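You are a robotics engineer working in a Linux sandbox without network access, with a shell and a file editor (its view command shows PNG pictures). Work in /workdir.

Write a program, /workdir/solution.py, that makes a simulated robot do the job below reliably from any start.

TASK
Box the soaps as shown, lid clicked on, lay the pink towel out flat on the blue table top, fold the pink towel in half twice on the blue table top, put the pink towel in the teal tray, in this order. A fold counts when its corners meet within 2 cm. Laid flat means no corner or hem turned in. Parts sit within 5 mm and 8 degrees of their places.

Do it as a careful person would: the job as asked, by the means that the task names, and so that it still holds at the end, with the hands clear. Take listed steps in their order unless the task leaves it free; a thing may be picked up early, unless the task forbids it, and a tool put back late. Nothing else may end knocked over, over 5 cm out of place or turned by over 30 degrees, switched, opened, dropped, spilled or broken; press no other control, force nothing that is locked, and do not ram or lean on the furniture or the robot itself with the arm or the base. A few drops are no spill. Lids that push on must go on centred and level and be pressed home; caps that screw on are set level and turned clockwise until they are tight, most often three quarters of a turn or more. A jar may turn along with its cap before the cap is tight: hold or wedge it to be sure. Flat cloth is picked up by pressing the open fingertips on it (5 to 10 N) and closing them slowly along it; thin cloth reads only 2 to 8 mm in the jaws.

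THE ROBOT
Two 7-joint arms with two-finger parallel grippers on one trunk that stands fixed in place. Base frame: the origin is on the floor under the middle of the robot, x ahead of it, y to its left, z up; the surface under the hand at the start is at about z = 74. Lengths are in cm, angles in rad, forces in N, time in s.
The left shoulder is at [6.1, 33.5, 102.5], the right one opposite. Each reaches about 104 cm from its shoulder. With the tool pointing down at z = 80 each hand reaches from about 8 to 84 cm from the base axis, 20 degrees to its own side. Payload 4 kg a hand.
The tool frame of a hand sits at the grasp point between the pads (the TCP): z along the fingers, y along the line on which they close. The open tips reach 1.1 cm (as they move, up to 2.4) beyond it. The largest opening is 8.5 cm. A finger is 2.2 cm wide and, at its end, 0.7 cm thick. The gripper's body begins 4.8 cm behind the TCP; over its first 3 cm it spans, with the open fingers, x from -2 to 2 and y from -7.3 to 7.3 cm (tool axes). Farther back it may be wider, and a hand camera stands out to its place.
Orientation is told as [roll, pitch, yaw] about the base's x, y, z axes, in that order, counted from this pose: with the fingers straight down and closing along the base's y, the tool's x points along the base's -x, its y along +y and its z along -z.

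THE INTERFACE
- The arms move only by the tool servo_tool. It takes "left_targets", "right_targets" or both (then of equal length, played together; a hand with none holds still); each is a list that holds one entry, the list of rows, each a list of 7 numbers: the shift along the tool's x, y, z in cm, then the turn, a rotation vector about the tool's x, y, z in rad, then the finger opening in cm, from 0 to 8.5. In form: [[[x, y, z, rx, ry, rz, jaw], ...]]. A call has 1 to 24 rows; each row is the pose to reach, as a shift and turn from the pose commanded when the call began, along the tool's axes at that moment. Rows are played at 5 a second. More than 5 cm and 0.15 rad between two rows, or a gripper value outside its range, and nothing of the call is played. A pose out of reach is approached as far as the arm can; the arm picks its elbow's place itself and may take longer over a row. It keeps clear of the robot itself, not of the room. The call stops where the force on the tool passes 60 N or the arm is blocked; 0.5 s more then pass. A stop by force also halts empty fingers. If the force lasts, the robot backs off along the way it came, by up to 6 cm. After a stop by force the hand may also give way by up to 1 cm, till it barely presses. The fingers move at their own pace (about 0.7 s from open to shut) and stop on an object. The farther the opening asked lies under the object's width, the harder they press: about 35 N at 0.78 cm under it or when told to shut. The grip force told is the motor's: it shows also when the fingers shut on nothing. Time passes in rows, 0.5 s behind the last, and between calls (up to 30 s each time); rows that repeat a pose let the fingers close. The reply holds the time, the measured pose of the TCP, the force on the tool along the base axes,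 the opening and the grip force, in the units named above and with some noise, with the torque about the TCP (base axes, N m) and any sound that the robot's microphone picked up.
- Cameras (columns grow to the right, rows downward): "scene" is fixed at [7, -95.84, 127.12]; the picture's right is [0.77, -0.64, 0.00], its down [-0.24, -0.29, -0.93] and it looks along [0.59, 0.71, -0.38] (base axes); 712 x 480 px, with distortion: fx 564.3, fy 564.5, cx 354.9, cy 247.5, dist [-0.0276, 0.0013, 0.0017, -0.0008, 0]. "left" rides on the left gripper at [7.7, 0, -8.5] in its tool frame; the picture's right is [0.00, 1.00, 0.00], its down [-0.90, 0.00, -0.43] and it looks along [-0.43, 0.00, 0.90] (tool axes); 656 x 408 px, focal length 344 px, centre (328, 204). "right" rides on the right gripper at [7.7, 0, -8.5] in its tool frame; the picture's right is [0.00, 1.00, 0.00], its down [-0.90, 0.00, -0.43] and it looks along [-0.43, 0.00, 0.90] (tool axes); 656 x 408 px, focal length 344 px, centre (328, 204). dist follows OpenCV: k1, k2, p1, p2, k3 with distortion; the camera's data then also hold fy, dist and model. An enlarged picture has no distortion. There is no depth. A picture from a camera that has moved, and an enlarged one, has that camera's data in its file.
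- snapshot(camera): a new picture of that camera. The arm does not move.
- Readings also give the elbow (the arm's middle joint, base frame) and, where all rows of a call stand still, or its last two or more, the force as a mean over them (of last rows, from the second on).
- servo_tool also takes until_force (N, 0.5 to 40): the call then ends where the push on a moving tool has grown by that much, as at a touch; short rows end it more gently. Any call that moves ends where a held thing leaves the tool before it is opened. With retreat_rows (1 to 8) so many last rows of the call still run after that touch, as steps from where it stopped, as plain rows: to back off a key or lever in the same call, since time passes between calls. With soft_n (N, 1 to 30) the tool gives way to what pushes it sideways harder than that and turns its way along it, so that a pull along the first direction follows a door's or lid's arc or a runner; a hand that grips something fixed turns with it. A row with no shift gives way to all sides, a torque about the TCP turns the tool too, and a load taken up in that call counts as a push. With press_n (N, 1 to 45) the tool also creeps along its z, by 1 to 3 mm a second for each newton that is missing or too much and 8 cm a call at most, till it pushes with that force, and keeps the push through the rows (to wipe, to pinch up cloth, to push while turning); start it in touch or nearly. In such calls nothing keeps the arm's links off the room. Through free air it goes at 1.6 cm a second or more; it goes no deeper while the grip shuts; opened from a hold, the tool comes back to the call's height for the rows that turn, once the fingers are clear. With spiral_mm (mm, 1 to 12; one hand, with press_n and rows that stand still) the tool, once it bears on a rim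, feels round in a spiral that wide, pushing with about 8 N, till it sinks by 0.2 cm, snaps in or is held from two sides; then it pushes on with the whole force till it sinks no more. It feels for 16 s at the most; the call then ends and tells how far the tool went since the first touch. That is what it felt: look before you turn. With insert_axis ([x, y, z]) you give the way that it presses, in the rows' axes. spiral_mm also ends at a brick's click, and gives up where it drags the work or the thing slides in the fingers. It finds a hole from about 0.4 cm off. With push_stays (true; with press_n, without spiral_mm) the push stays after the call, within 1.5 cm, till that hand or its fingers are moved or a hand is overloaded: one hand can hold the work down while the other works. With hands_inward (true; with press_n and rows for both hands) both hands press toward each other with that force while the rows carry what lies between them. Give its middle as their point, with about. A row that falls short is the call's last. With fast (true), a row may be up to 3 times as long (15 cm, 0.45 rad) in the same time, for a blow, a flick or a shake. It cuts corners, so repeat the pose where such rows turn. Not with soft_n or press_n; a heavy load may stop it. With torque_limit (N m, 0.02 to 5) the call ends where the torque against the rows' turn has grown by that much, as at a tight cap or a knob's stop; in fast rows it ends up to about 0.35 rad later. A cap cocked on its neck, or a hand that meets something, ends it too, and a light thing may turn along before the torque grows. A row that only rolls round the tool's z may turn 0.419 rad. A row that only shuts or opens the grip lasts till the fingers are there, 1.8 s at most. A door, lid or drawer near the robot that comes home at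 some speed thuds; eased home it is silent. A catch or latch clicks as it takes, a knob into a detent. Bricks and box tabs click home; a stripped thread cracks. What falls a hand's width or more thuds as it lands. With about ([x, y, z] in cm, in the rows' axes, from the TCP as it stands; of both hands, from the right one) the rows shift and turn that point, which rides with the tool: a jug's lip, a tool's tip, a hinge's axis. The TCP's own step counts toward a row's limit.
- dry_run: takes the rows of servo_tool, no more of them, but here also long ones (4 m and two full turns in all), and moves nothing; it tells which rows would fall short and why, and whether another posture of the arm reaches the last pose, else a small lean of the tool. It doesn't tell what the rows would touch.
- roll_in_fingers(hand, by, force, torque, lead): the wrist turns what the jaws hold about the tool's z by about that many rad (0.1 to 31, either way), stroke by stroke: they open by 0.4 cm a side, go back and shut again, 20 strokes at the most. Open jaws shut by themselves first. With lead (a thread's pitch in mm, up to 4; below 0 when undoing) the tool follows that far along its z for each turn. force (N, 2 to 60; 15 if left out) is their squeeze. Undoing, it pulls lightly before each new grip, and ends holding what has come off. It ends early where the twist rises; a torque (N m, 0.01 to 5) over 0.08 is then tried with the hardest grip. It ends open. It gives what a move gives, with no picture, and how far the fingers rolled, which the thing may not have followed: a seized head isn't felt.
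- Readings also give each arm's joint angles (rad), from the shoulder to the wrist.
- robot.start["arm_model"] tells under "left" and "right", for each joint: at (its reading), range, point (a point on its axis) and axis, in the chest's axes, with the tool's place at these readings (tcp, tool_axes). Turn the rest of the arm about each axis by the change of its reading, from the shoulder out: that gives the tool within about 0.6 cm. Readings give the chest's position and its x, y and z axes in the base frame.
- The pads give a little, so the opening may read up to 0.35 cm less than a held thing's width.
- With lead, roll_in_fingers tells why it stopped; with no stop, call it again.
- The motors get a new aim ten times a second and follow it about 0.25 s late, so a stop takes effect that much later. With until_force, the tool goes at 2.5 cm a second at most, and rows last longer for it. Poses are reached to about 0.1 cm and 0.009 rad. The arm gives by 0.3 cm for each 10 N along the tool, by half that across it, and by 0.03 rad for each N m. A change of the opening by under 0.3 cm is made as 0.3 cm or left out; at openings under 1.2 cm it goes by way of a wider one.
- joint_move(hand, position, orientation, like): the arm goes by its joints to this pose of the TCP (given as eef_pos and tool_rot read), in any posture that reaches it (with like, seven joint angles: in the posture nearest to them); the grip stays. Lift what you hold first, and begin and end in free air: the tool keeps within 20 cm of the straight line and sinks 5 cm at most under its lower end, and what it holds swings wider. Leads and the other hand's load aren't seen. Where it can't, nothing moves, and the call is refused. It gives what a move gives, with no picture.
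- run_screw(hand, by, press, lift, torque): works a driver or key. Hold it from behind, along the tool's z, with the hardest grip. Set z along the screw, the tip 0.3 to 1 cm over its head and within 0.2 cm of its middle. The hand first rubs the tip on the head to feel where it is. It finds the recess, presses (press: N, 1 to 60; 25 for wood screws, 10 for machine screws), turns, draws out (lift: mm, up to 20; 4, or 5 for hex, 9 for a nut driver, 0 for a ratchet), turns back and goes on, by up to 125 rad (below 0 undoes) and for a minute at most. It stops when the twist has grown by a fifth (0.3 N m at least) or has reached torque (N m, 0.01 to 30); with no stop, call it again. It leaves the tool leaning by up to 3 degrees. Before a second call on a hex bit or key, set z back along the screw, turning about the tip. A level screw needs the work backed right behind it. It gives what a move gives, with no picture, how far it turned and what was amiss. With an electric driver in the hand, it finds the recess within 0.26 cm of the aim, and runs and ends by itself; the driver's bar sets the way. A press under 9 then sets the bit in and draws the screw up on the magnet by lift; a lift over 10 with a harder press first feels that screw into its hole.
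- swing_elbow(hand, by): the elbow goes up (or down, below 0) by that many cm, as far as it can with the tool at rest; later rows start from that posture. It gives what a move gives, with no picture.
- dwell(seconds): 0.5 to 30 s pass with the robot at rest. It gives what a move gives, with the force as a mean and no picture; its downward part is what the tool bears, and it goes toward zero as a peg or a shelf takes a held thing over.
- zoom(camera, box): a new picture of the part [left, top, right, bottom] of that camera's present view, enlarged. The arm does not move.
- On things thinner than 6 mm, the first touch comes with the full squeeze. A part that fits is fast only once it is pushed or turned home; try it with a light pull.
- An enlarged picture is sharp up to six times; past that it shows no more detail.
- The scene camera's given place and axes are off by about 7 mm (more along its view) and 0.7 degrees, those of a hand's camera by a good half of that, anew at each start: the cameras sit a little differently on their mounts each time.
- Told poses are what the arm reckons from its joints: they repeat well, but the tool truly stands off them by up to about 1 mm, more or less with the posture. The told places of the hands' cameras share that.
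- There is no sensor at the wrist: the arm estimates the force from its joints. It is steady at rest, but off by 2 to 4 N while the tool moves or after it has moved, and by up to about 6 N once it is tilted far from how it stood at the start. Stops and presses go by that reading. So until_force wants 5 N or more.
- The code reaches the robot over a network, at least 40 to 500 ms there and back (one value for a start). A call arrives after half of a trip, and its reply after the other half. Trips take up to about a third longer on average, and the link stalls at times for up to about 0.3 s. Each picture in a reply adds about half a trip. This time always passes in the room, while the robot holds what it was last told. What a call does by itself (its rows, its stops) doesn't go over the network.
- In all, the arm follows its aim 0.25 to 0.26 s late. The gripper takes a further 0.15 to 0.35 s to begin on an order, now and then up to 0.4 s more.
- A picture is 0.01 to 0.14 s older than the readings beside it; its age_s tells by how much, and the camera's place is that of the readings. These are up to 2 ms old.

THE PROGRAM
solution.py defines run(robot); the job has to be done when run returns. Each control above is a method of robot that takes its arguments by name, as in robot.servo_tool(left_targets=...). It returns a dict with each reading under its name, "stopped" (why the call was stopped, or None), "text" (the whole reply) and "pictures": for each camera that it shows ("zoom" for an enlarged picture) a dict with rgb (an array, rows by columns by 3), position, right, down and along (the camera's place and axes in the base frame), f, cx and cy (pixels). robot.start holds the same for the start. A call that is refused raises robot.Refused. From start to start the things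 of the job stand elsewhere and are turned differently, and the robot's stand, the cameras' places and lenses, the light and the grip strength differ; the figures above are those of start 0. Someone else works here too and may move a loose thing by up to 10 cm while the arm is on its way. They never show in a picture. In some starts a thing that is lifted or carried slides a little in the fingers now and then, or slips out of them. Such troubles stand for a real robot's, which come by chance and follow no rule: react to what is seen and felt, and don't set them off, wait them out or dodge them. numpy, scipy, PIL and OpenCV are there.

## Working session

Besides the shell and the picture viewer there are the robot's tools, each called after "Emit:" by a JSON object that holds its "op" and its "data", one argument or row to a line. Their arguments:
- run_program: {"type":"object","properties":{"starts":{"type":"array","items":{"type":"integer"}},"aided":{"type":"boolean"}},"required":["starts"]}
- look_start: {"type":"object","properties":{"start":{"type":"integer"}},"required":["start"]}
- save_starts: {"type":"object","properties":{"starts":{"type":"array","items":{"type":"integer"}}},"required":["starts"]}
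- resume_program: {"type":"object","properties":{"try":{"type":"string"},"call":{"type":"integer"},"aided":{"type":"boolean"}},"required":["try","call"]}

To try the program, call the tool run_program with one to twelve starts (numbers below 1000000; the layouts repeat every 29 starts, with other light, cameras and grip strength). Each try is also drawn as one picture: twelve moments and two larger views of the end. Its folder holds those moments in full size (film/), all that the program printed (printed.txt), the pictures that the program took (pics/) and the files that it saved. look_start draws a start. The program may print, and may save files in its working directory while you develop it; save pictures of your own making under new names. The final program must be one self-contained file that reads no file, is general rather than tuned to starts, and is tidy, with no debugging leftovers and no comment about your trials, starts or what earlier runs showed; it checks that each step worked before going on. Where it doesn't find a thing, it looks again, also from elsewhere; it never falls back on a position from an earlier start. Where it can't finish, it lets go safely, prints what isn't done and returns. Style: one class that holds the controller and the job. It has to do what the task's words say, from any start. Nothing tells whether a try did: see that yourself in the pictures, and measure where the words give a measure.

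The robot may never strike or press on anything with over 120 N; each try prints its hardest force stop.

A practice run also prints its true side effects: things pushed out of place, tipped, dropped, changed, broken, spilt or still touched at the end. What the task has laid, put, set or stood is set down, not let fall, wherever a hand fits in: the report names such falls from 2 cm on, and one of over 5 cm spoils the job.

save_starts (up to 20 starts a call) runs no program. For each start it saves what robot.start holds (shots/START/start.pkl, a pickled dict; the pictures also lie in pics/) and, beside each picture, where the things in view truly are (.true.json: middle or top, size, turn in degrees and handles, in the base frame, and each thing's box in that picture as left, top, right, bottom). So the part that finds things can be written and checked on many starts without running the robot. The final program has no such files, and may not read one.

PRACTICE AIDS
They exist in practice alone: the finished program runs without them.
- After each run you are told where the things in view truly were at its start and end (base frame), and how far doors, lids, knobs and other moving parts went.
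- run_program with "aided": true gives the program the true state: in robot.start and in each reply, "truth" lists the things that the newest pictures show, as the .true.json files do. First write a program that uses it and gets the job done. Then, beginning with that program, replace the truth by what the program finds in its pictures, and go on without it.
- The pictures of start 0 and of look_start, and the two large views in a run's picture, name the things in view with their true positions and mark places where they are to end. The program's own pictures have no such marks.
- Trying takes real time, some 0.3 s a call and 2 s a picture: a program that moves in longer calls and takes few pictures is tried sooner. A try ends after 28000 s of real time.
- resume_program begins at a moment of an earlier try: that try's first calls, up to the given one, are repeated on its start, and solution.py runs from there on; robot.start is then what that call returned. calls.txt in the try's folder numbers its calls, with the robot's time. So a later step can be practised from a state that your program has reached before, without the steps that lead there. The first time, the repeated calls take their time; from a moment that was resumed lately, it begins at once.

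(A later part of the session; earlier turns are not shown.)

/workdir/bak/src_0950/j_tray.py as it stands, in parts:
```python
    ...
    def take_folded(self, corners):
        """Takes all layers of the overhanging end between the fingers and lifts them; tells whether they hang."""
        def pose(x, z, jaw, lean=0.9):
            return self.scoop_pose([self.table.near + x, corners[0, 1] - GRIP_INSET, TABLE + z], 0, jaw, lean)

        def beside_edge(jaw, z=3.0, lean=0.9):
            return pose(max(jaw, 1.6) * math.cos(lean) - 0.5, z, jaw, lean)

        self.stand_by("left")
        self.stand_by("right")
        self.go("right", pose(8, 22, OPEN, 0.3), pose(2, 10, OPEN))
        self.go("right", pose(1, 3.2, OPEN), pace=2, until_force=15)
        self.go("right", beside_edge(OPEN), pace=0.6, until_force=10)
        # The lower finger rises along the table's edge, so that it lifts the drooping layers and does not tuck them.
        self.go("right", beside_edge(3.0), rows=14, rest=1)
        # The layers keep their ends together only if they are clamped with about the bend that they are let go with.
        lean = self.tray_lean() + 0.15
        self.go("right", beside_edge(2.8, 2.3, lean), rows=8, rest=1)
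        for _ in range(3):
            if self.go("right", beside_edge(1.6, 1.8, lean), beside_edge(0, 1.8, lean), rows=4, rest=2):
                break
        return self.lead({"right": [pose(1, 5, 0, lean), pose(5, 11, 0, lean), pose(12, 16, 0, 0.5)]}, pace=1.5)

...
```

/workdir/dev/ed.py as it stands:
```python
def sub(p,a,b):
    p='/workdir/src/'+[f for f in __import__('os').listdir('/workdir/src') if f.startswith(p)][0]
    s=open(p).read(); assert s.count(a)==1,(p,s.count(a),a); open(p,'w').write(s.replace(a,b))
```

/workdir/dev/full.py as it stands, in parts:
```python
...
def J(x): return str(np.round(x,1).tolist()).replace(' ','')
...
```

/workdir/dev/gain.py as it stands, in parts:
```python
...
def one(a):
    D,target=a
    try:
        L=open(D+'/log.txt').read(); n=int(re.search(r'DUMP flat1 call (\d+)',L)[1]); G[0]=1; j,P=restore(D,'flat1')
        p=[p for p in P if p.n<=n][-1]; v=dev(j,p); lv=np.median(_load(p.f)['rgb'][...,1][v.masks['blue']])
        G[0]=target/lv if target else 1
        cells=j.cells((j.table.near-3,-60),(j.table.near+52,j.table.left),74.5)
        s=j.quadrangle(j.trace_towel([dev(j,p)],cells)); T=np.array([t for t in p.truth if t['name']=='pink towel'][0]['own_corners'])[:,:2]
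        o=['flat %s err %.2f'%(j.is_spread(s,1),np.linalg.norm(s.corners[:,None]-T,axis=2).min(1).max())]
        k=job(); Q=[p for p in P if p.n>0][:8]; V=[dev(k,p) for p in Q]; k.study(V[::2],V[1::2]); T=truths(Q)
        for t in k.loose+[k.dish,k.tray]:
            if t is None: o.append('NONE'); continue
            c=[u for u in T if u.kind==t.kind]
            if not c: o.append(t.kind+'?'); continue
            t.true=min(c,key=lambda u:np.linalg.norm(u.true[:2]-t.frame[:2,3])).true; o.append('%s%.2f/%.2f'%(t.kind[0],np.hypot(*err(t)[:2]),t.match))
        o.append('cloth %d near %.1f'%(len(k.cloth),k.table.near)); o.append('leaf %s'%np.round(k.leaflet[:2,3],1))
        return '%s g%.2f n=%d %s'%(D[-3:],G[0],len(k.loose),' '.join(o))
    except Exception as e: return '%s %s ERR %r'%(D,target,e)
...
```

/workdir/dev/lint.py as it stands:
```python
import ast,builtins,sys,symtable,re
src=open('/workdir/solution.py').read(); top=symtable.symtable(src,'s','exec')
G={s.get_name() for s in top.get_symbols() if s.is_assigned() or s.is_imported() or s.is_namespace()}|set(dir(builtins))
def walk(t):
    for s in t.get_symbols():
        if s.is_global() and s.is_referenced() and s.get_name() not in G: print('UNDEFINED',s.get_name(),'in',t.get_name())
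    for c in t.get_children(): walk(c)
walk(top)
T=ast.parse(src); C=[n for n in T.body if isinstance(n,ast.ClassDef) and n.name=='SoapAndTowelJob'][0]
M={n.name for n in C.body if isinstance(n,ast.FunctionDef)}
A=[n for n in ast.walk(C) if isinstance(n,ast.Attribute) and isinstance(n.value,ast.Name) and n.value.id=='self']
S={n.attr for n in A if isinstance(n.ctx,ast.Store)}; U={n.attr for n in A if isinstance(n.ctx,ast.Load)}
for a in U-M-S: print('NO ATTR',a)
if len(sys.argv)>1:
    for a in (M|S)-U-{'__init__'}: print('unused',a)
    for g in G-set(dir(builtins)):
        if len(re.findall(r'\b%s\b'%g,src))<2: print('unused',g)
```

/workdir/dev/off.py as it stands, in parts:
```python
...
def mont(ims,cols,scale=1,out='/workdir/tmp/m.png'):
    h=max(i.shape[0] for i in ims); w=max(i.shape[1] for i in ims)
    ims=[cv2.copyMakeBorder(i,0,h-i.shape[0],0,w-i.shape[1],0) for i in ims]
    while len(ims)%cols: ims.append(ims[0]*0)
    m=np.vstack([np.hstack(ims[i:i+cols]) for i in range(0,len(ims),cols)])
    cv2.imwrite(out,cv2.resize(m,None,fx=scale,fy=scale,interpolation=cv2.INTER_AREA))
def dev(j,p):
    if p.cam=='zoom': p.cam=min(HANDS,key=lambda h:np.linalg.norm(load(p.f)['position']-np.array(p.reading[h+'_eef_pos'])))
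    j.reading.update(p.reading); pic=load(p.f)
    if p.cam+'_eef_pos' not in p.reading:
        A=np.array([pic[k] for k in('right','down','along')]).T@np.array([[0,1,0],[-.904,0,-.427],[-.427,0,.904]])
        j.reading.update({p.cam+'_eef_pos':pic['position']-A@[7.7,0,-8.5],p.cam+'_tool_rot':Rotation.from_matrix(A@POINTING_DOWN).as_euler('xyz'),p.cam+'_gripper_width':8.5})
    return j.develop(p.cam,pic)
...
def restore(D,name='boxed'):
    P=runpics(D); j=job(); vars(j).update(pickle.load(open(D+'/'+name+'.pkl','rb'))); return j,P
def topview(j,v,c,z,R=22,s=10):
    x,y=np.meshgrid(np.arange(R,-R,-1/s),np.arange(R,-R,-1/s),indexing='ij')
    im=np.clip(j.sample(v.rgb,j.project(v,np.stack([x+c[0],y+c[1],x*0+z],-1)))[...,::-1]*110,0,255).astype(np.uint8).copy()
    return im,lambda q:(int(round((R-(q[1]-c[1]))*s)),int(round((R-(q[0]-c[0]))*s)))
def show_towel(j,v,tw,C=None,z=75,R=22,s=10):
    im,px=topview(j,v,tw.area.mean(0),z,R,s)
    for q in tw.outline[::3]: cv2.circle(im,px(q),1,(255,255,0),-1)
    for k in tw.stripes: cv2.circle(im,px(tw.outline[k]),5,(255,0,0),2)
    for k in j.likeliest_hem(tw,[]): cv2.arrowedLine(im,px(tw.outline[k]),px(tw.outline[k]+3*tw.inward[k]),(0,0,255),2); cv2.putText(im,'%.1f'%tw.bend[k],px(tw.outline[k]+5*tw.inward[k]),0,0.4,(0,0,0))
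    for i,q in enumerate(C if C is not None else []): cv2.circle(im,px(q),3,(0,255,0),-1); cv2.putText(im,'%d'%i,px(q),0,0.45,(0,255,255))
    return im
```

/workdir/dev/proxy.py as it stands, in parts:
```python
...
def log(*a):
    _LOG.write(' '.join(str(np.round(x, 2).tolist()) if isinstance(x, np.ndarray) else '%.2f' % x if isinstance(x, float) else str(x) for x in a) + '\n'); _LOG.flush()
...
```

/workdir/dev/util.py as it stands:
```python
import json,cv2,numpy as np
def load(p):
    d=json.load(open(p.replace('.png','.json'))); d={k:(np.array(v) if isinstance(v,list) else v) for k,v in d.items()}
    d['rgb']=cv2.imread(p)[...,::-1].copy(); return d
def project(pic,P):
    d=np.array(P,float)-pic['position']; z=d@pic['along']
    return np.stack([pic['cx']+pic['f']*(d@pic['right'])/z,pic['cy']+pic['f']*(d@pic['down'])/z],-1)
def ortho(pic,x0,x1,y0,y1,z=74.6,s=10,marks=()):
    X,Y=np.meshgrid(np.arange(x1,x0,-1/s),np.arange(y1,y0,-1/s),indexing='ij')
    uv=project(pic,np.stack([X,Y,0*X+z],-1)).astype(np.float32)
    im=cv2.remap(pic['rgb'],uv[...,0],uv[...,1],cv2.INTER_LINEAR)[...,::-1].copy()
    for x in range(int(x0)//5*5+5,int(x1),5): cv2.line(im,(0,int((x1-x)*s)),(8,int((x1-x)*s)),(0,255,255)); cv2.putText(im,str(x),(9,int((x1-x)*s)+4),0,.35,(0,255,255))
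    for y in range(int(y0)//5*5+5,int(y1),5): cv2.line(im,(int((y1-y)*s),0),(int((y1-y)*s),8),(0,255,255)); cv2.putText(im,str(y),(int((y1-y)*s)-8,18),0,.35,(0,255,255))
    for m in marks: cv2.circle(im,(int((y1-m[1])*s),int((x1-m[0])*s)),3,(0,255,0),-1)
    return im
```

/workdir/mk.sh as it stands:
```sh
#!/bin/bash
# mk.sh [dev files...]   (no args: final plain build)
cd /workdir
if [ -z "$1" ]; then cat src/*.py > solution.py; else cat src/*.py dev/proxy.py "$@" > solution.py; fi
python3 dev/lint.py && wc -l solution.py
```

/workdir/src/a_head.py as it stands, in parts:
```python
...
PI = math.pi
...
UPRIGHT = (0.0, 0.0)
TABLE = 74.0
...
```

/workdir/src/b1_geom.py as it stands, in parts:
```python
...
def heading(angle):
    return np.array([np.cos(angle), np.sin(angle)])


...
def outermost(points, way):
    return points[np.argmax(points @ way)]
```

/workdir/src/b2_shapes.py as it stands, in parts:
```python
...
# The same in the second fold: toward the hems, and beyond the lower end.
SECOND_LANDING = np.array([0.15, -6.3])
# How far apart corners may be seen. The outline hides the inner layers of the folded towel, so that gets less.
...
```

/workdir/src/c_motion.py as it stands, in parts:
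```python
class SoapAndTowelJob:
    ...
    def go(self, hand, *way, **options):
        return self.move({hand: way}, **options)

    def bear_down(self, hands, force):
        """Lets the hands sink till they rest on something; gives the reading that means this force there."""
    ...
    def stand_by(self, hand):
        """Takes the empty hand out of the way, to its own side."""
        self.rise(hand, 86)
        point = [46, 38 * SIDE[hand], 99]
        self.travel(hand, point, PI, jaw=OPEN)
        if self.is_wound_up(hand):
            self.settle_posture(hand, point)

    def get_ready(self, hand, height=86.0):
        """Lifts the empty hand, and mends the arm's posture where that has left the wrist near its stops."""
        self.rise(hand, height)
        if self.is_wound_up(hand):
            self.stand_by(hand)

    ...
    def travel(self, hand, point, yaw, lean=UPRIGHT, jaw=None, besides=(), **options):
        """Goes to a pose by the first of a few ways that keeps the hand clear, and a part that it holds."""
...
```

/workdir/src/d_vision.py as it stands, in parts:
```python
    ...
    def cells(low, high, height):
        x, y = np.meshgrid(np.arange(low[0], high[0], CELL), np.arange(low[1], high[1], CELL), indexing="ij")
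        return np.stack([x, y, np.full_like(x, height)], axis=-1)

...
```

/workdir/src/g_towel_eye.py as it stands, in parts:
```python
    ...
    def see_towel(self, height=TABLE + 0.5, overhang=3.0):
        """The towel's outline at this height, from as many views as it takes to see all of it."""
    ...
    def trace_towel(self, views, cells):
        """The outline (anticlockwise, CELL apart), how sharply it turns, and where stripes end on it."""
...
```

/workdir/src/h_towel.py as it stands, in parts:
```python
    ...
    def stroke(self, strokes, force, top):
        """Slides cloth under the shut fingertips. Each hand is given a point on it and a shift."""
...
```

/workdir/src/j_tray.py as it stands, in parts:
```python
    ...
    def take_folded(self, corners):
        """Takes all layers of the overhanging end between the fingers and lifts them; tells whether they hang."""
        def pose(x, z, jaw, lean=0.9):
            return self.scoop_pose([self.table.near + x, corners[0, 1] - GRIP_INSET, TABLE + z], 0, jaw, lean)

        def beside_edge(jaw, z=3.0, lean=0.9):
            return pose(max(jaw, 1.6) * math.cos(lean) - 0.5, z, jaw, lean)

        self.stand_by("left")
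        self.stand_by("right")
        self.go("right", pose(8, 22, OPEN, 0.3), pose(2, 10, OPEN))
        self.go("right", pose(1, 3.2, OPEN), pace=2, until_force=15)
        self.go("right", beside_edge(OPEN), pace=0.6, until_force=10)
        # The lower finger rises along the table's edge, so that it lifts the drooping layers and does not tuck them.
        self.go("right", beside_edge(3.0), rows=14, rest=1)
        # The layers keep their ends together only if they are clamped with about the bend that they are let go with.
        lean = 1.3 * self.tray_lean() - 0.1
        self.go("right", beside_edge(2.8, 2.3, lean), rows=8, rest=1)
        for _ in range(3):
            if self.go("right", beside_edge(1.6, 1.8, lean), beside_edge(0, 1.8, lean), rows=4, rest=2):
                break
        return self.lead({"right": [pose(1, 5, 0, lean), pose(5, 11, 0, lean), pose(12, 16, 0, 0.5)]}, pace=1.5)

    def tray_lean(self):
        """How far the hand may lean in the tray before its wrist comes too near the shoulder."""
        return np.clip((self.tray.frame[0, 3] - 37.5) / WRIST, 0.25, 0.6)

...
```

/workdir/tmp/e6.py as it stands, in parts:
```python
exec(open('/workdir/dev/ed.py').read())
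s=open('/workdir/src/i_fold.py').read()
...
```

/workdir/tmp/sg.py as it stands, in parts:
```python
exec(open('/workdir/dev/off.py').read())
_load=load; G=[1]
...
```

```bash
cd /workdir; grep -v "settle_posture\|quadrangle" runs/060_start181/log.txt | cut -c1-200 | sed -n 1,260p
```

```text
#35 77s install grid [0,0,0.40] -> None 
#50 99s install soap [3.30,0,0.90] -> None 
#66 125s install soap [-3.30,0,0.90] -> None 
 #77 145s slide lid(73.92,30.79,74.00 y117.1 t0 m1.00 v1.00) -> None 
   ! #90 row 4 (left hand): the held thing left the tool; the comman
   ! #93 {'the left tool went since the first touch': '[-0.43, 0.2, -0.8]'}
   ! #94 row 4 (left hand): the held thing left the tool; the comman
   ! #134 {'heard': 'snap'}
#136 264s install lid [0,0,1.20] -> None 
DUMP boxed call 136
#142 272s see_towel  -> towel 
      TRUE [[62.4,-0.2,74.4],[57.2,-12.0,74.3],[58.2,-15.5,75.3],[49.7,8.7,75.0]] top 80.3 open 0.28
 #164 306s park_box  -> True 
#164 306s make_room towel -> False lane 4.8 near 34.2 far 67.8 
#170 312s see_towel  -> towel 
      TRUE [[62.4,-0.2,74.4],[57.2,-12.0,74.3],[58.2,-15.5,75.3],[49.7,8.7,75.0]] top 80.3 open 0.28
#170 312s make_room towel -> True lane 4.8 near 34.2 far 67.8 
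#177 329s draw_clear towel [57.2, -14.5] -> None 
#183 336s see_towel  -> towel 
      TRUE [[60.5,6.3,74.5],[54.9,-5.7,74.3],[56.5,-9.2,74.8],[43.5,12.6,74.3]] top 80.0 open 0.29
#183 336s make_room towel -> True lane 4.8 near 34.2 far 67.8 
#193 360s pinch  -> [] l [44.1,10.4,78.0,4.2] w0.48 r [55.4,-8.1,77.5,2.3] w0.43
#210 391s lay_out  -> None l [64.3,22.5,84.9,4.7] w6.00 r [64.3,-13.0,84.8,2.4] w6.00
#217 401s see_towel  -> towel 
      TRUE [[38.9,24.8,74.3],[37.7,-12.6,74.7],[66.9,-13.2,74.3],[66.1,24.2,74.7]] top 76.1 open 1.0
#217 401s make_room towel -> True lane 5.2 near 34.2 far 67.8 
#225 419s smooth_out [[38.8, 25.0], [37.4, -12.7], [67.4, -13.5], [66.3, 24.5]] -> None 
#230 428s see_towel  -> towel 
      TRUE [[38.6,24.8,74.3],[37.9,-12.5,74.7],[67.7,-12.5,74.3],[67.5,25.1,74.5]] top 74.8 open 1.0
FLAT open 1.00 top 74.80 t 428
DUMP flat1 call 230
#238 450s pinch  -> [] l [65.8,23.7,77.4,4.7] w0.31 r [65.9,-10.9,77.5,1.6] w0.55
HALF True gaps [1.2,1.2] est [1.5,1.7] L,R [[-0.5,-1.1],[-1.2,-0.0]] crept [[-0.3,0.1],[0.1,-0.1]]
#255 476s see_towel 75.10 -> towel 
      TRUE [[38.3,24.9,74.3],[38.0,-12.6,74.3],[36.8,-12.6,75.0],[37.8,23.8,75.2]] top 76.1 open 0.51
#262 493s pinch  -> [] l [43.5,21.0,78.0,3.1] w1.20 r [46.1,-38.0,99.0,3.1] w8.52
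  seen [[-0.0,1.7],[0.2,1.1],[-1.1,0.8],[-0.0,1.7],[-0.0,1.7]]
QUARTER True gap 1.20 est [1.7,1.9] o/u/l [[-0.8,0.4],[0.3,0.7],[0.1,1.2]] z [2.5,1.4,0.9,0.3]
#278 529s see_towel 75.60 -> towel 
      TRUE [[37.5,-11.4,76.5],[37.9,-12.2,74.3],[36.7,-12.2,74.9],[37.2,-12.5,75.4]] top 77.8 open 0.26
#280 531s find_tray  -> view 
#292 559s see_towel 75.60 9 -> towel 
      TRUE [[32.9,4.2,76.3],[32.1,3.5,73.7],[31.9,4.8,74.7],[31.7,4.3,75.2]] top 77.6 open 0.27
EDGE  gap 1.32 est [] o/u/l [[-0.8,0.7],[0.4,0.8],[0.2,1.3]] z [2.3,1.2,0.7,-0.3]
DUMP edge1 call 292
#301 589s take_folded [[31.2, 4.9], [32.1, -10.4], [51.0, -9.9], [50.6, 5.2]] -> True l [45.9,38.0,99.0,3.1] w8.52 r [44.4,0.8,91.7,4.7] w1.03
   ! #308 {'right hand out of reach, approached as far a': 'row 2 (row 2: joint 4 at its end (1 is at the shoulder); short by 0.4 cm and 0.07 rad)'}
#309 612s lay_in_tray [[31.2, 4.9], [32.1, -10.4], [51.0, -9.9], [50.6, 5.2]] 19.90 -> None 
#313 626s find_tray  -> view 
FINAL False gap 1.56 est [1.2] o/u/l [[-1.3,0.8],[0.1,0.9],[-0.2,1.4]] z [2.8,1.9,1.3,0.7]
DUMP tray1 call 316
  area 0.94 lean 0.41 rim [-3.2,-4.0,-2.6,-3.1]
#321 640s see_towel  -> towel 
      TRUE [[41.7,-23.9,76.8],[40.5,-24.9,74.7],[40.5,-23.5,75.3],[40.3,-24.0,75.9]] top 77.3 open 0.26
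#321 640s make_room towel -> True lane 5.2 near 34.2 far 67.8 
 #324 646s find_tray  -> view 
 #333 669s pinch  -> [] l [46.0,37.9,99.2,3.1] w8.52 r [45.2,-27.0,79.4,4.7] w0.43
 #340 690s trail right -> None l [46.0,38.0,99.1,3.1] w8.52 r [60.2,-8.6,87.4,4.7] w4.03
#340 690s take_out towel -> None 
#345 697s see_towel  -> towel 
      TRUE [[58.7,-6.2,77.3],[43.6,7.9,75.2],[46.6,8.3,74.3],[38.2,-7.0,74.4]] top 80.5 open 0.34
#345 697s make_room towel -> True lane 5.2 near 34.2 far 67.8 
#354 718s pinch  -> [] l [40.8,-6.9,77.5,2.3] w0.29 r [60.6,-6.8,77.2,3.3] w0.55
#366 745s lay_out  -> None l [64.2,19.5,84.9,1.6] w6.07 r [64.2,-9.1,85.0,2.4] w6.05
#375 759s see_towel  -> towel 
      TRUE [[64.8,-5.2,76.7],[33.3,-12.3,74.2],[32.0,17.0,69.7],[64.4,21.2,75.5]] top 77.5 open 0.92
#375 759s make_room towel -> True lane 5.2 near 34.2 far 67.8 
#383 779s draw_clear towel [31.1, 10.7] -> None 
#389 788s see_towel  -> towel 
      TRUE [[64.9,-5.2,76.7],[34.0,-9.9,74.3],[33.7,13.8,74.3],[64.8,21.3,75.5]] top 77.5 open 0.8
#389 788s make_room towel -> True lane 5.2 near 34.2 far 67.8 
#397 807s draw_clear towel [33.6, 13.0] -> None 
#403 815s see_towel  -> towel 
      TRUE [[65.2,-5.3,76.7],[35.2,-5.9,74.3],[40.2,11.7,74.3],[64.4,21.3,75.5]] top 78.9 open 0.67
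#403 815s make_room towel -> True lane 5.2 near 34.2 far 67.8 
#411 834s pinch  -> [] l [37.7,-5.0,77.7,2.7] w0.31 r [64.3,-6.1,78.2,3.3] w0.31
#424 894s lay_out  -> None l [64.2,21.6,80.2,1.6] w6.05 r [64.0,-10.8,80.0,1.6] w6.00
#431 905s see_towel  -> towel 
      TRUE [[62.7,-9.3,75.1],[66.7,23.1,75.4],[38.4,25.3,74.5],[37.5,-9.0,77.8]] top 77.9 open 0.89
#431 905s make_room towel -> True lane 5.2 near 34.2 far 67.8 
#440 928s pinch  -> [] l [39.9,23.2,77.6,4.6] w0.29 r [38.2,-7.8,78.2,1.7] w0.36
#451 952s lay_out  -> None l [64.1,21.8,84.3,4.7] w6.07 r [64.0,-11.4,84.8,1.6] w6.05
#458 963s see_towel  -> towel 
      TRUE [[39.7,-10.6,75.0],[36.1,22.6,74.3],[65.0,22.7,74.3],[66.2,-7.7,74.3]] top 76.3 open 0.86
#458 963s make_room towel -> True lane 5.2 near 34.2 far 67.8 
#467 986s pinch  -> [] l [37.8,20.8,77.6,4.7] w0.72 r [39.2,-8.2,78.3,1.7] w0.29
#478 1025s lay_out  -> None l [63.8,21.6,80.1,4.7] w6.00 r [64.1,-11.2,80.1,1.6] w6.00
#485 1036s see_towel  -> towel 
      TRUE [[65.1,-10.0,75.5],[66.0,22.2,75.4],[37.5,21.4,74.3],[39.8,-10.4,77.9]] top 77.9 open 0.87
#485 1036s make_room towel -> True lane 5.2 near 34.2 far 67.8 
#494 1060s pinch  -> [] l [39.3,19.6,77.8,4.7] w0.29 r [41.2,-10.7,78.3,1.7] w0.43
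#505 1085s lay_out  -> None l [64.0,22.4,84.1,4.7] w6.00 r [64.1,-12.2,84.4,1.6] w6.00
#512 1096s see_towel  -> towel 
      TRUE [[40.4,-8.5,74.3],[36.4,22.6,74.3],[65.5,23.9,74.3],[65.3,-3.7,74.3]] top 77.5 open 0.86
#512 1096s make_room towel -> True lane 5.2 near 34.2 far 67.8 
#521 1118s pinch  -> [] l [38.1,20.5,78.1,4.7] w0.29 r [41.2,-7.4,78.2,2.4] w0.89
#533 1164s lay_out  -> None l [64.0,21.4,80.8,4.7] w6.05 r [64.1,-10.8,83.6,1.6] w6.05
#540 1175s see_towel  -> towel 
      TRUE [[62.4,-9.0,77.6],[64.4,22.3,75.5],[35.8,19.1,74.3],[39.6,-11.8,77.3]] top 78.7 open 0.87
#540 1175s make_room towel -> True lane 5.2 near 34.2 far 67.8 
#549 1199s pinch  -> [] l [38.0,17.7,77.8,4.9] w0.36 r [41.6,-12.8,78.1,1.6] w0.43
#560 1223s lay_out  -> None l [64.1,22.8,84.2,4.7] w5.95 r [64.0,-12.3,84.5,1.6] w6.00
#567 1234s see_towel  -> towel 
      TRUE [[43.0,-2.3,75.1],[38.5,24.2,74.3],[66.7,24.5,74.5],[67.4,-5.4,74.3]] top 77.0 open 0.84
#567 1234s make_room towel -> True lane 5.2 near 34.2 far 67.8 
#576 1257s pinch  -> [] l [40.3,22.3,77.7,4.7] w0.31 r [44.4,-5.4,78.3,2.7] w0.43
#587 1312s lay_out  -> None l [64.2,20.7,80.0,4.7] w6.00 r [64.1,-10.3,80.6,1.6] w6.00
#594 1323s see_towel  -> towel 
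      TRUE [[60.7,-7.3,76.7],[66.2,18.5,77.5],[44.5,17.7,74.3],[46.7,-19.5,74.6]] top 78.8 open 0.68
#594 1323s make_room towel -> True lane 5.2 near 34.2 far 67.8 
#602 1342s draw_clear towel [46.4, -18.2] -> None 
#608 1350s see_towel  -> towel 
      TRUE [[59.3,-5.2,76.8],[66.2,18.5,77.5],[44.5,17.7,74.3],[45.3,-11.8,74.6]] top 78.9 open 0.57
#608 1350s make_room towel -> True lane 5.2 near 34.2 far 67.8 
#617 1373s pinch  -> [] l [46.3,15.8,77.7,4.7] w0.29 r [47.3,-10.2,77.8,4.6] w0.36
#632 1403s lay_out  -> None l [64.1,22.3,84.5,4.7] w6.07 r [64.2,-11.6,85.1,4.7] w6.00
#639 1414s see_towel  -> towel 
      TRUE [[41.7,-3.2,75.5],[36.1,23.1,74.3],[65.0,23.8,74.5],[64.4,-12.9,74.9]] top 76.9 open 0.87
#639 1414s make_room towel -> True lane 5.2 near 34.2 far 67.8 
#648 1438s pinch  -> [] l [37.8,21.2,77.9,4.7] w0.31 r [38.6,-3.5,78.3,4.8] w0.29
#658 1466s lay_out  -> None l [64.0,20.0,84.4,4.7] w6.00 r [63.9,-9.5,85.0,4.7] w6.00
#667 1479s see_towel  -> towel 
      TRUE [[60.3,-10.2,77.5],[66.3,17.6,75.4],[37.8,21.0,74.3],[35.6,-16.2,74.3]] top 78.5 open 0.9
#667 1479s make_room towel -> True lane 5.2 near 34.2 far 67.8 
#677 1505s pinch  -> [] l [39.5,18.9,77.7,4.6] w0.29 r [37.3,-14.4,77.8,1.6] w0.43
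#689 1530s lay_out  -> None l [64.0,22.5,84.8,4.7] w6.00 r [63.9,-12.0,85.2,1.6] w6.00
#696 1541s see_towel  -> towel 
      TRUE [[40.3,-9.1,74.3],[36.1,22.7,74.3],[64.9,24.0,74.4],[64.9,-12.1,75.4]] top 76.9 open 0.91
#696 1541s make_room towel -> True lane 5.2 near 34.2 far 67.8 
#705 1564s pinch  -> [] l [37.9,20.8,77.8,4.7] w0.53 r [40.0,-8.6,78.3,1.9] w0.67
#717 1591s lay_out  -> None l [64.0,23.2,83.8,4.7] w6.05 r [63.9,-12.5,84.0,1.6] w6.07
#724 1602s see_towel  -> towel 
      TRUE [[63.7,-11.2,75.6],[65.3,21.0,75.3],[36.9,21.3,74.3],[39.0,-15.7,74.3]] top 77.0 open 0.92
#724 1602s make_room towel -> True lane 5.2 near 34.2 far 67.8 
#734 1627s pinch  -> [] l [38.8,19.6,77.8,4.7] w0.31 r [40.7,-13.9,77.9,1.7] w0.36
#747 1653s lay_out  -> None l [64.0,23.5,84.9,4.7] w6.05 r [64.1,-13.2,85.1,1.6] w6.00
#754 1664s see_towel  -> towel 
      TRUE [[41.3,-10.7,75.0],[36.6,22.2,74.3],[66.2,22.8,74.5],[65.6,-13.6,75.9]] top 76.7 open 0.93
#754 1664s make_room towel -> True lane 5.2 near 34.2 far 67.8 
#763 1688s pinch  -> [] l [38.6,20.4,77.8,4.8] w0.43 r [40.7,-8.5,78.2,1.7] w0.79
#774 1720s lay_out  -> None l [64.2,21.5,83.2,4.7] w6.05 r [64.1,-11.2,83.8,1.6] w6.07
#781 1732s see_towel  -> towel 
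      TRUE [[63.7,-11.3,76.9],[67.0,20.8,75.6],[38.5,21.2,74.3],[39.6,-16.4,74.3]] top 78.7 open 0.94
#781 1732s make_room towel -> True lane 5.2 near 34.2 far 67.8 
#790 1756s pinch  -> [] l [40.5,19.5,77.6,4.7] w0.41 r [41.4,-14.5,77.8,1.7] w0.36
#802 1782s lay_out  -> None l [64.3,22.0,84.8,4.7] w6.05 r [64.1,-11.6,85.2,1.6] w6.00
#809 1793s see_towel  -> towel 
      TRUE [[41.6,-10.4,75.1],[38.2,23.0,74.3],[66.2,23.3,74.3],[65.8,-12.7,75.7]] top 76.4 open 0.93
#809 1793s make_room towel -> True lane 5.2 near 34.2 far 67.8 
#818 1816s pinch  -> [] l [40.2,21.1,77.8,4.7] w0.36 r [41.2,-8.0,78.3,1.7] w0.79
#829 1852s lay_out  -> None l [64.1,22.1,83.8,4.7] w6.00 r [64.2,-11.5,84.0,1.6] w5.95
#836 1864s see_towel  -> towel 
      TRUE [[63.8,-8.6,77.4],[65.6,23.3,76.0],[38.7,21.6,74.3],[41.7,-15.7,74.3]] top 78.7 open 0.89
#836 1864s make_room towel -> True lane 5.2 near 34.2 far 67.8 
#845 1887s pinch  -> [] l [40.6,19.8,77.8,4.7] w0.29 r [43.6,-13.8,77.9,1.7] w0.36
#858 1920s lay_out  -> None l [63.9,23.6,84.4,4.7] w5.95 r [63.9,-13.4,85.0,1.6] w6.07
#865 1930s see_towel  -> towel 
      TRUE [[41.0,-10.5,75.9],[36.2,22.1,74.3],[64.9,24.7,74.4],[65.4,-11.5,75.6]] top 77.5 open 0.91
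#865 1930s make_room towel -> True lane 5.2 near 34.2 far 67.8 
#874 1953s pinch  -> [] l [38.2,20.4,78.0,4.7] w0.36 r [41.0,-9.1,78.6,1.6] w0.67
#885 2006s lay_out  -> None l [64.1,22.1,80.3,4.7] w6.05 r [64.0,-11.6,80.7,1.6] w6.00
#892 2017s see_towel  -> towel 
      TRUE [[64.6,-10.0,77.2],[61.2,23.0,75.1],[38.4,20.9,74.3],[43.3,-16.1,74.3]] top 78.7 open 0.84
#892 2017s make_room towel -> True lane 5.2 near 34.2 far 67.8 
#902 2043s pinch  -> [] l [40.4,19.4,77.8,4.9] w0.31 r [45.0,-14.2,78.0,1.7] w0.41
#915 2069s lay_out  -> None l [64.0,23.4,84.5,4.7] w6.05 r [64.1,-12.8,85.1,1.6] w6.00
#922 2080s see_towel  -> towel 
      TRUE [[41.8,-11.1,75.7],[37.0,22.1,74.3],[66.3,23.2,74.4],[66.0,-13.4,75.4]] top 77.2 open 0.92
#922 2080s make_room towel -> True lane 5.2 near 34.2 far 67.8 
#932 2105s pinch  -> [] l [39.0,20.3,77.8,4.8] w0.31 r [41.9,-8.9,78.2,1.6] w0.77
#942 2145s lay_out  -> None l [64.3,21.2,83.1,4.7] w6.00 r [64.2,-10.6,83.9,1.6] w6.05
#949 2156s see_towel  -> towel 
      TRUE [[64.7,-9.7,77.2],[66.5,22.4,75.8],[38.4,20.5,74.3],[42.3,-16.9,74.3]] top 79.1 open 0.9
#949 2156s make_room towel -> True lane 5.2 near 34.2 far 67.8 
#959 2181s pinch  -> [] l [40.1,19.0,77.8,4.8] w0.29 r [43.8,-14.9,77.9,1.7] w0.36
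#972 2212s lay_out  -> None l [64.2,23.2,84.2,4.7] w6.00 r [64.0,-12.7,84.8,1.6] w6.05
#979 2223s see_towel  -> towel 
      TRUE [[41.0,-11.1,75.8],[36.6,22.1,74.3],[66.0,23.3,74.4],[66.1,-13.4,75.5]] top 76.6 open 0.95
#979 2223s make_room towel -> True lane 5.2 near 34.2 far 67.8 
#989 2248s pinch  -> [] l [38.4,20.0,77.9,4.7] w0.31 r [40.6,-9.2,78.2,1.6] w0.79
#999 2299s lay_out  -> None l [64.3,20.5,80.6,4.7] w6.05 r [64.1,-10.1,83.6,1.6] w6.05
#1006 2310s see_towel  -> towel 
      TRUE [[64.1,-10.4,77.2],[66.7,22.0,75.9],[38.9,20.5,74.3],[42.9,-16.8,74.3]] top 79.2 open 0.87
#1006 2310s make_room towel -> True lane 5.2 near 34.2 far 67.8 
#1015 2333s pinch  -> [] l [40.6,18.6,77.8,4.7] w0.29 r [44.6,-15.0,77.8,1.7] w0.29
#1028 2359s lay_out  -> None l [63.9,23.1,84.7,4.7] w6.05 r [64.0,-12.3,85.2,1.6] w6.05
#1035 2370s see_towel  -> towel 
      TRUE [[38.9,-8.7,76.3],[35.9,24.2,74.3],[65.2,24.5,74.4],[65.2,-12.4,74.7]] top 76.8 open 0.96
#1035 2370s make_room towel -> True lane 5.2 near 34.2 far 67.8 
#1045 2396s pinch  -> [] l [37.8,22.5,77.8,4.8] w0.19 r [38.9,-7.4,77.8,4.7] w0.89
#1055 2420s lay_out  -> None l [64.1,22.1,84.6,4.7] w6.00 r [64.0,-11.4,85.0,4.7] w6.05
#1062 2431s see_towel  -> towel 
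      TRUE [[62.2,-11.9,77.1],[65.4,20.8,74.9],[36.2,20.4,74.3],[38.5,-16.9,74.3]] top 78.7 open 0.94
#1062 2431s make_room towel -> True lane 5.2 near 34.2 far 67.8 
#1071 2454s pinch  -> [] l [37.9,18.5,78.1,4.7] w0.24 r [40.1,-14.9,78.0,1.6] w0.31
#1084 2481s lay_out  -> None l [64.1,23.2,84.4,4.7] w6.07 r [64.0,-12.6,84.7,1.6] w6.00
#1091 2492s see_towel  -> towel 
      TRUE [[40.8,-12.9,75.4],[34.8,20.3,74.3],[63.7,23.8,74.3],[66.2,-12.4,75.5]] top 76.4 open 0.94
#1091 2492s make_room towel -> True lane 5.2 near 34.2 far 67.8 
#1100 2516s pinch  -> [] l [36.5,18.6,77.9,4.8] w0.36 r [40.6,-10.8,78.4,1.7] w0.53
#1111 2547s lay_out  -> None l [64.2,21.8,83.6,4.7] w6.00 r [64.1,-11.6,84.1,1.6] w6.00
DUMP end call 1111
END 10:35:57 2546.60 2888 steps 1
```

```bash
cd /workdir; cat > tmp/v181.py <<'E'
exec(open('/workdir/dev/off.py').read())
import re
D='/workdir/runs/060_start181'; j,P=restore(D,'end'); L=open(D+'/log.txt').read()
N=[int(n) for n in re.findall(r'#(\d+) \d+s see_towel',L)]; N=[n for n in N if n>=int(sys.argv[1])][:12]; ims=[]
for n in N:
    p=[p for p in P if p.n<=n][-1]; v=dev(j,p); cells=j.cells((j.table.near-3,-60),(j.table.near+52,j.table.left),74.5)
    tw=j.trace_towel([v],cells); T=[t for t in p.truth if t['name']=='pink towel'][0]['own_corners']
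    im=show_towel(j,v,tw,np.array(T),R=24,s=9); cv2.putText(im,str(n),(5,20),0,0.7,(255,255,255),2); ims.append(im)
mont(ims,4)
E
python3 tmp/v181.py 430
```

```text
(no output)
```

View /workdir/tmp/m.png

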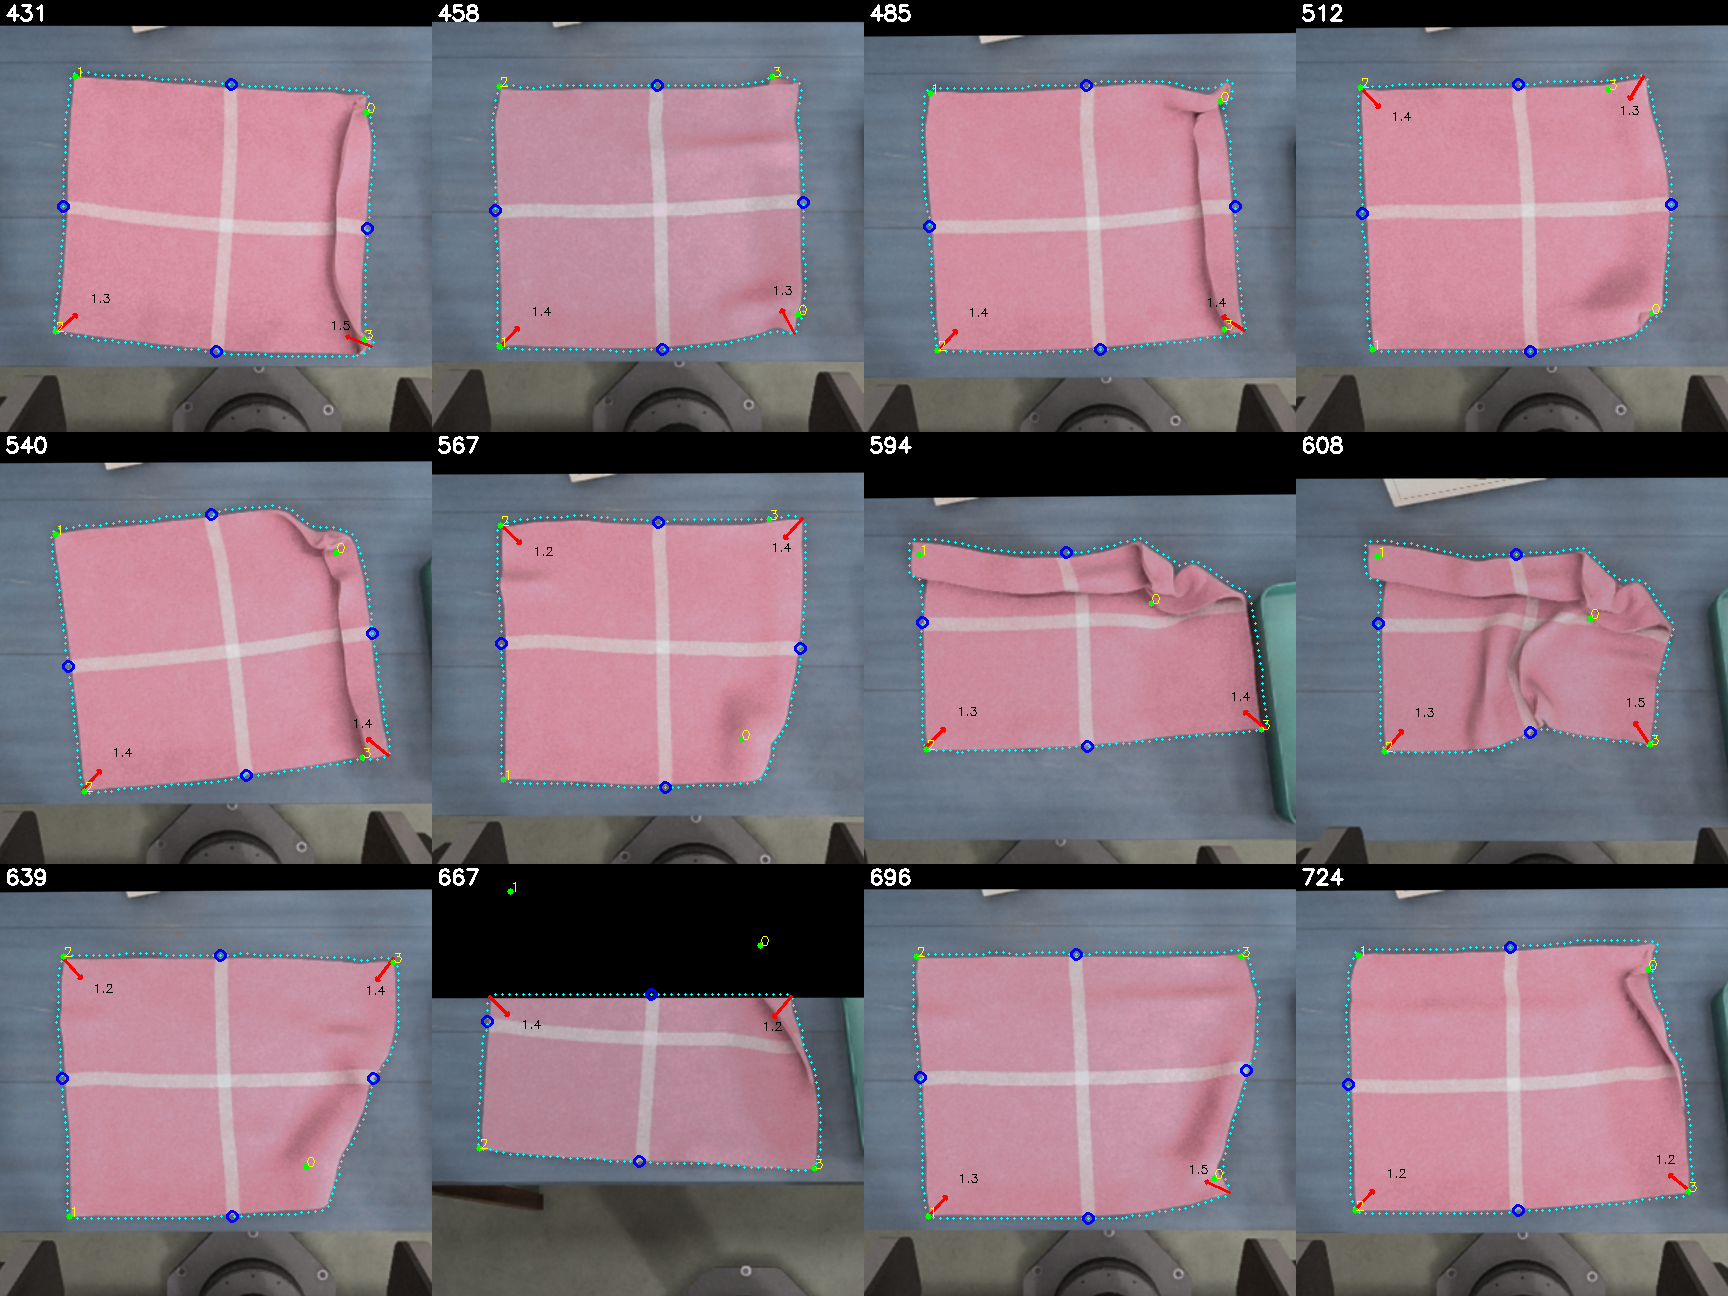

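```bash
cd /workdir; cat > tmp/v181b.py <<'E'
exec(open('/workdir/dev/off.py').read())
import re
D='/workdir/runs/060_start181'; j,P=restore(D,'end'); L=open(D+'/log.txt').read()
N=[int(n) for n in re.findall(r'#(\d+) \d+s see_towel',L)]; N=[n for n in N if n>=340]; N=N[:5]+N[6:7]+N[8:9]+N[10:11]+N[15:]; ims=[]
for n in N[:24]:
    p=[p for p in P if p.n<=n][-1]; v=dev(j,p); T=np.array([t for t in p.truth if t['name']=='pink towel'][0]['own_corners'])
    im,px=topview(j,v,T[0],76,9,16); im=cv2.convertScaleAbs(im,alpha=1.3,beta=-70); cv2.circle(im,px(T[0]),3,(0,255,0),-1); cv2.putText(im,'%d z%.1f'%(n,T[0,2]),(5,20),0,0.6,(255,255,255),2); ims.append(im)
mont(ims,6)
E
python3 tmp/v181b.py
```

```text
(no output)
```

View /workdir/tmp/m.png

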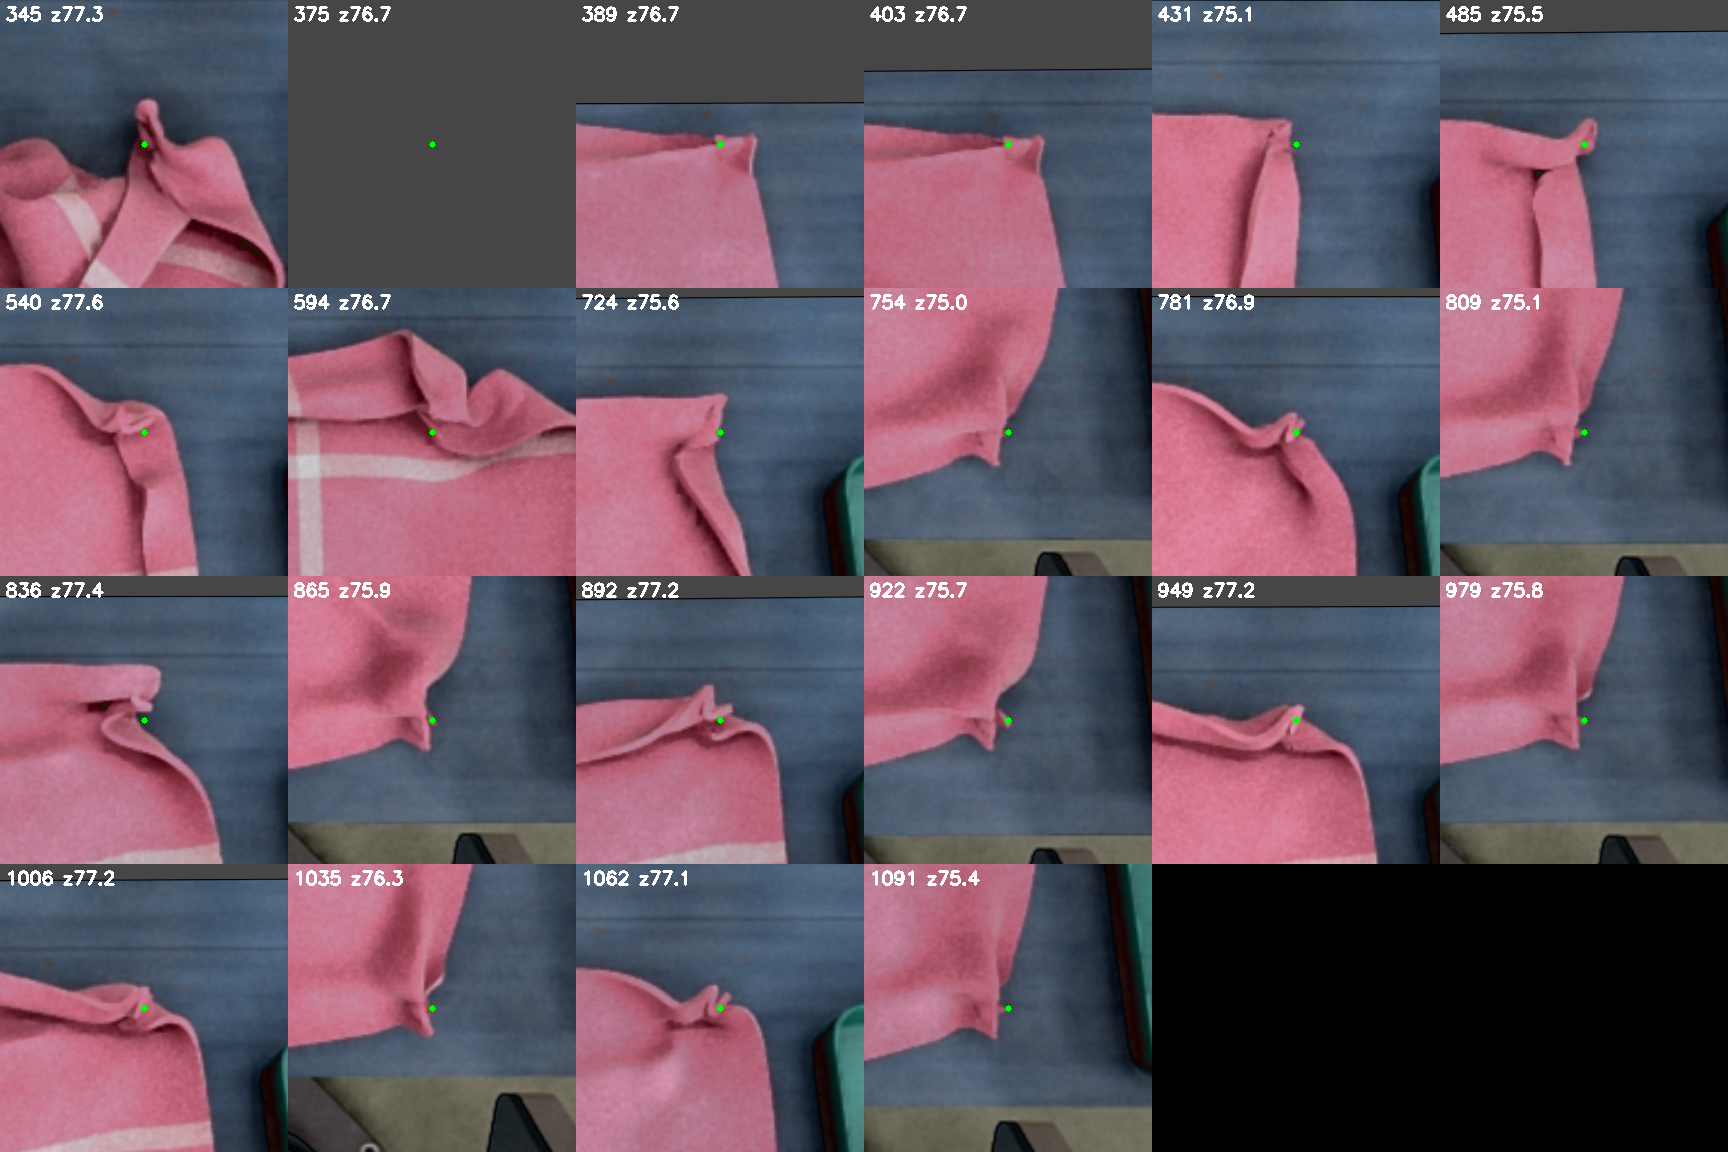

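```bash
cd /workdir; cat > tmp/e1.py <<'E'
exec(open('/workdir/dev/ed.py').read())
sub('j_','lean = 1.3 * self.tray_lean() - 0.1','lean = self.tray_lean() + 0.1')
sub('b2','[0.15, -6.3]','[0.15, -6.4]')
E
python3 tmp/e1.py; echo "060 end" > tmp/resume.txt; cat > dev/h_iron.py <<'E'
def HOOK(j,P,S):
    def iron(corner,outward,force):
        pin=corner-17*outward
        j.get_ready('left'); j.travel('left',[*pin,86],-PI/2,UPRIGHT,0); j.go('left',dict(at=[*pin,TABLE+3.6]),pace=2)
        j.bear_down(['left'],8); j.go('left',{},rows=7,press_n=force+12,push_stays=True)
        j.stroke({'right':(corner-3.5*outward,7*outward)},force,TABLE+3)
        j.go('left',dict(by=[0,0,1.5]),dict(by=[0,0,8]),pace=2); j.stand_by('right')
    def fin():
        j.steps_done=1
        for ang,force in((-PI/4,6),(-PI/2,10),(-PI/4,12),(-PI/2,18)):
            t=j.see_towel(); c=outermost(t.outline,heading(-PI/4)); log('IRON',J(c),ang,force); iron(c,heading(ang),force)
        j.see_towel()
    j.finish_towel=fin; j.clear_hands=lambda:None
E
./mk.sh dev/full.py dev/h_iron.py
```

```text
1907 solution.py
```

Emit:
{"op": "resume_program", "data": {
  "try": "060_start181",
  "call": 431,
  "aided": true
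}}

```text
start 181: the program ran to its end; ended at 1064 s after 76 calls; force stops 0; side effects: none; picture: runs/061_start181/film.png
truly, at the start (base frame, cm): soap dish middle [58.5, 30.8, 75.1], turned -96.0 degrees; drain grid middle [48.9, 22.8, 75.4], turned -98.0 degrees; green soap middle [40.9, 37.2, 75.2], turned 11.0 degrees; green soap middle [39.8, 9.8, 75.2], turned -95.0 degrees; soap dish lid middle [81.4, 30.8, 75.4], turned -63.0 degrees; pink towel middle [53.1, -2.7, 76.0], its own corners [[62.4, -0.2, 74.4], [57.2, -12.0, 74.3], [58.2, -15.5, 75.3], [49.7, 8.7, 75.0]], 28% lying open; blue table top top [69.2, 2.0, 74.0], turned -90.0 degrees; towel tray top [50.3, -30.6, 74.4], turned -83.0 degrees; teal tray middle [50.3, -30.6, 75.7], turned -83.0 degrees
truly, at the end (base frame, cm): soap dish middle [51.3, 36.4, 75.1], turned -180.0 degrees; soap dish lid middle [51.3, 36.4, 76.6], turned 0.0 degrees; pink towel middle [54.8, 1.4, 74.4], its own corners [[65.3, -14.5, 75.7], [71.3, 15.5, 75.4], [42.6, 21.3, 74.5], [41.3, -6.6, 76.3]], 86% lying open; blue table top top [69.2, 2.0, 74.0], turned -90.0 degrees; towel tray top [50.3, -30.6, 74.4], turned -83.0 degrees; teal tray middle [50.3, -30.6, 75.7], turned -83.0 degrees
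Not done: lay the towel out flat; fold the towel in half twice; put the towel in the tray
```

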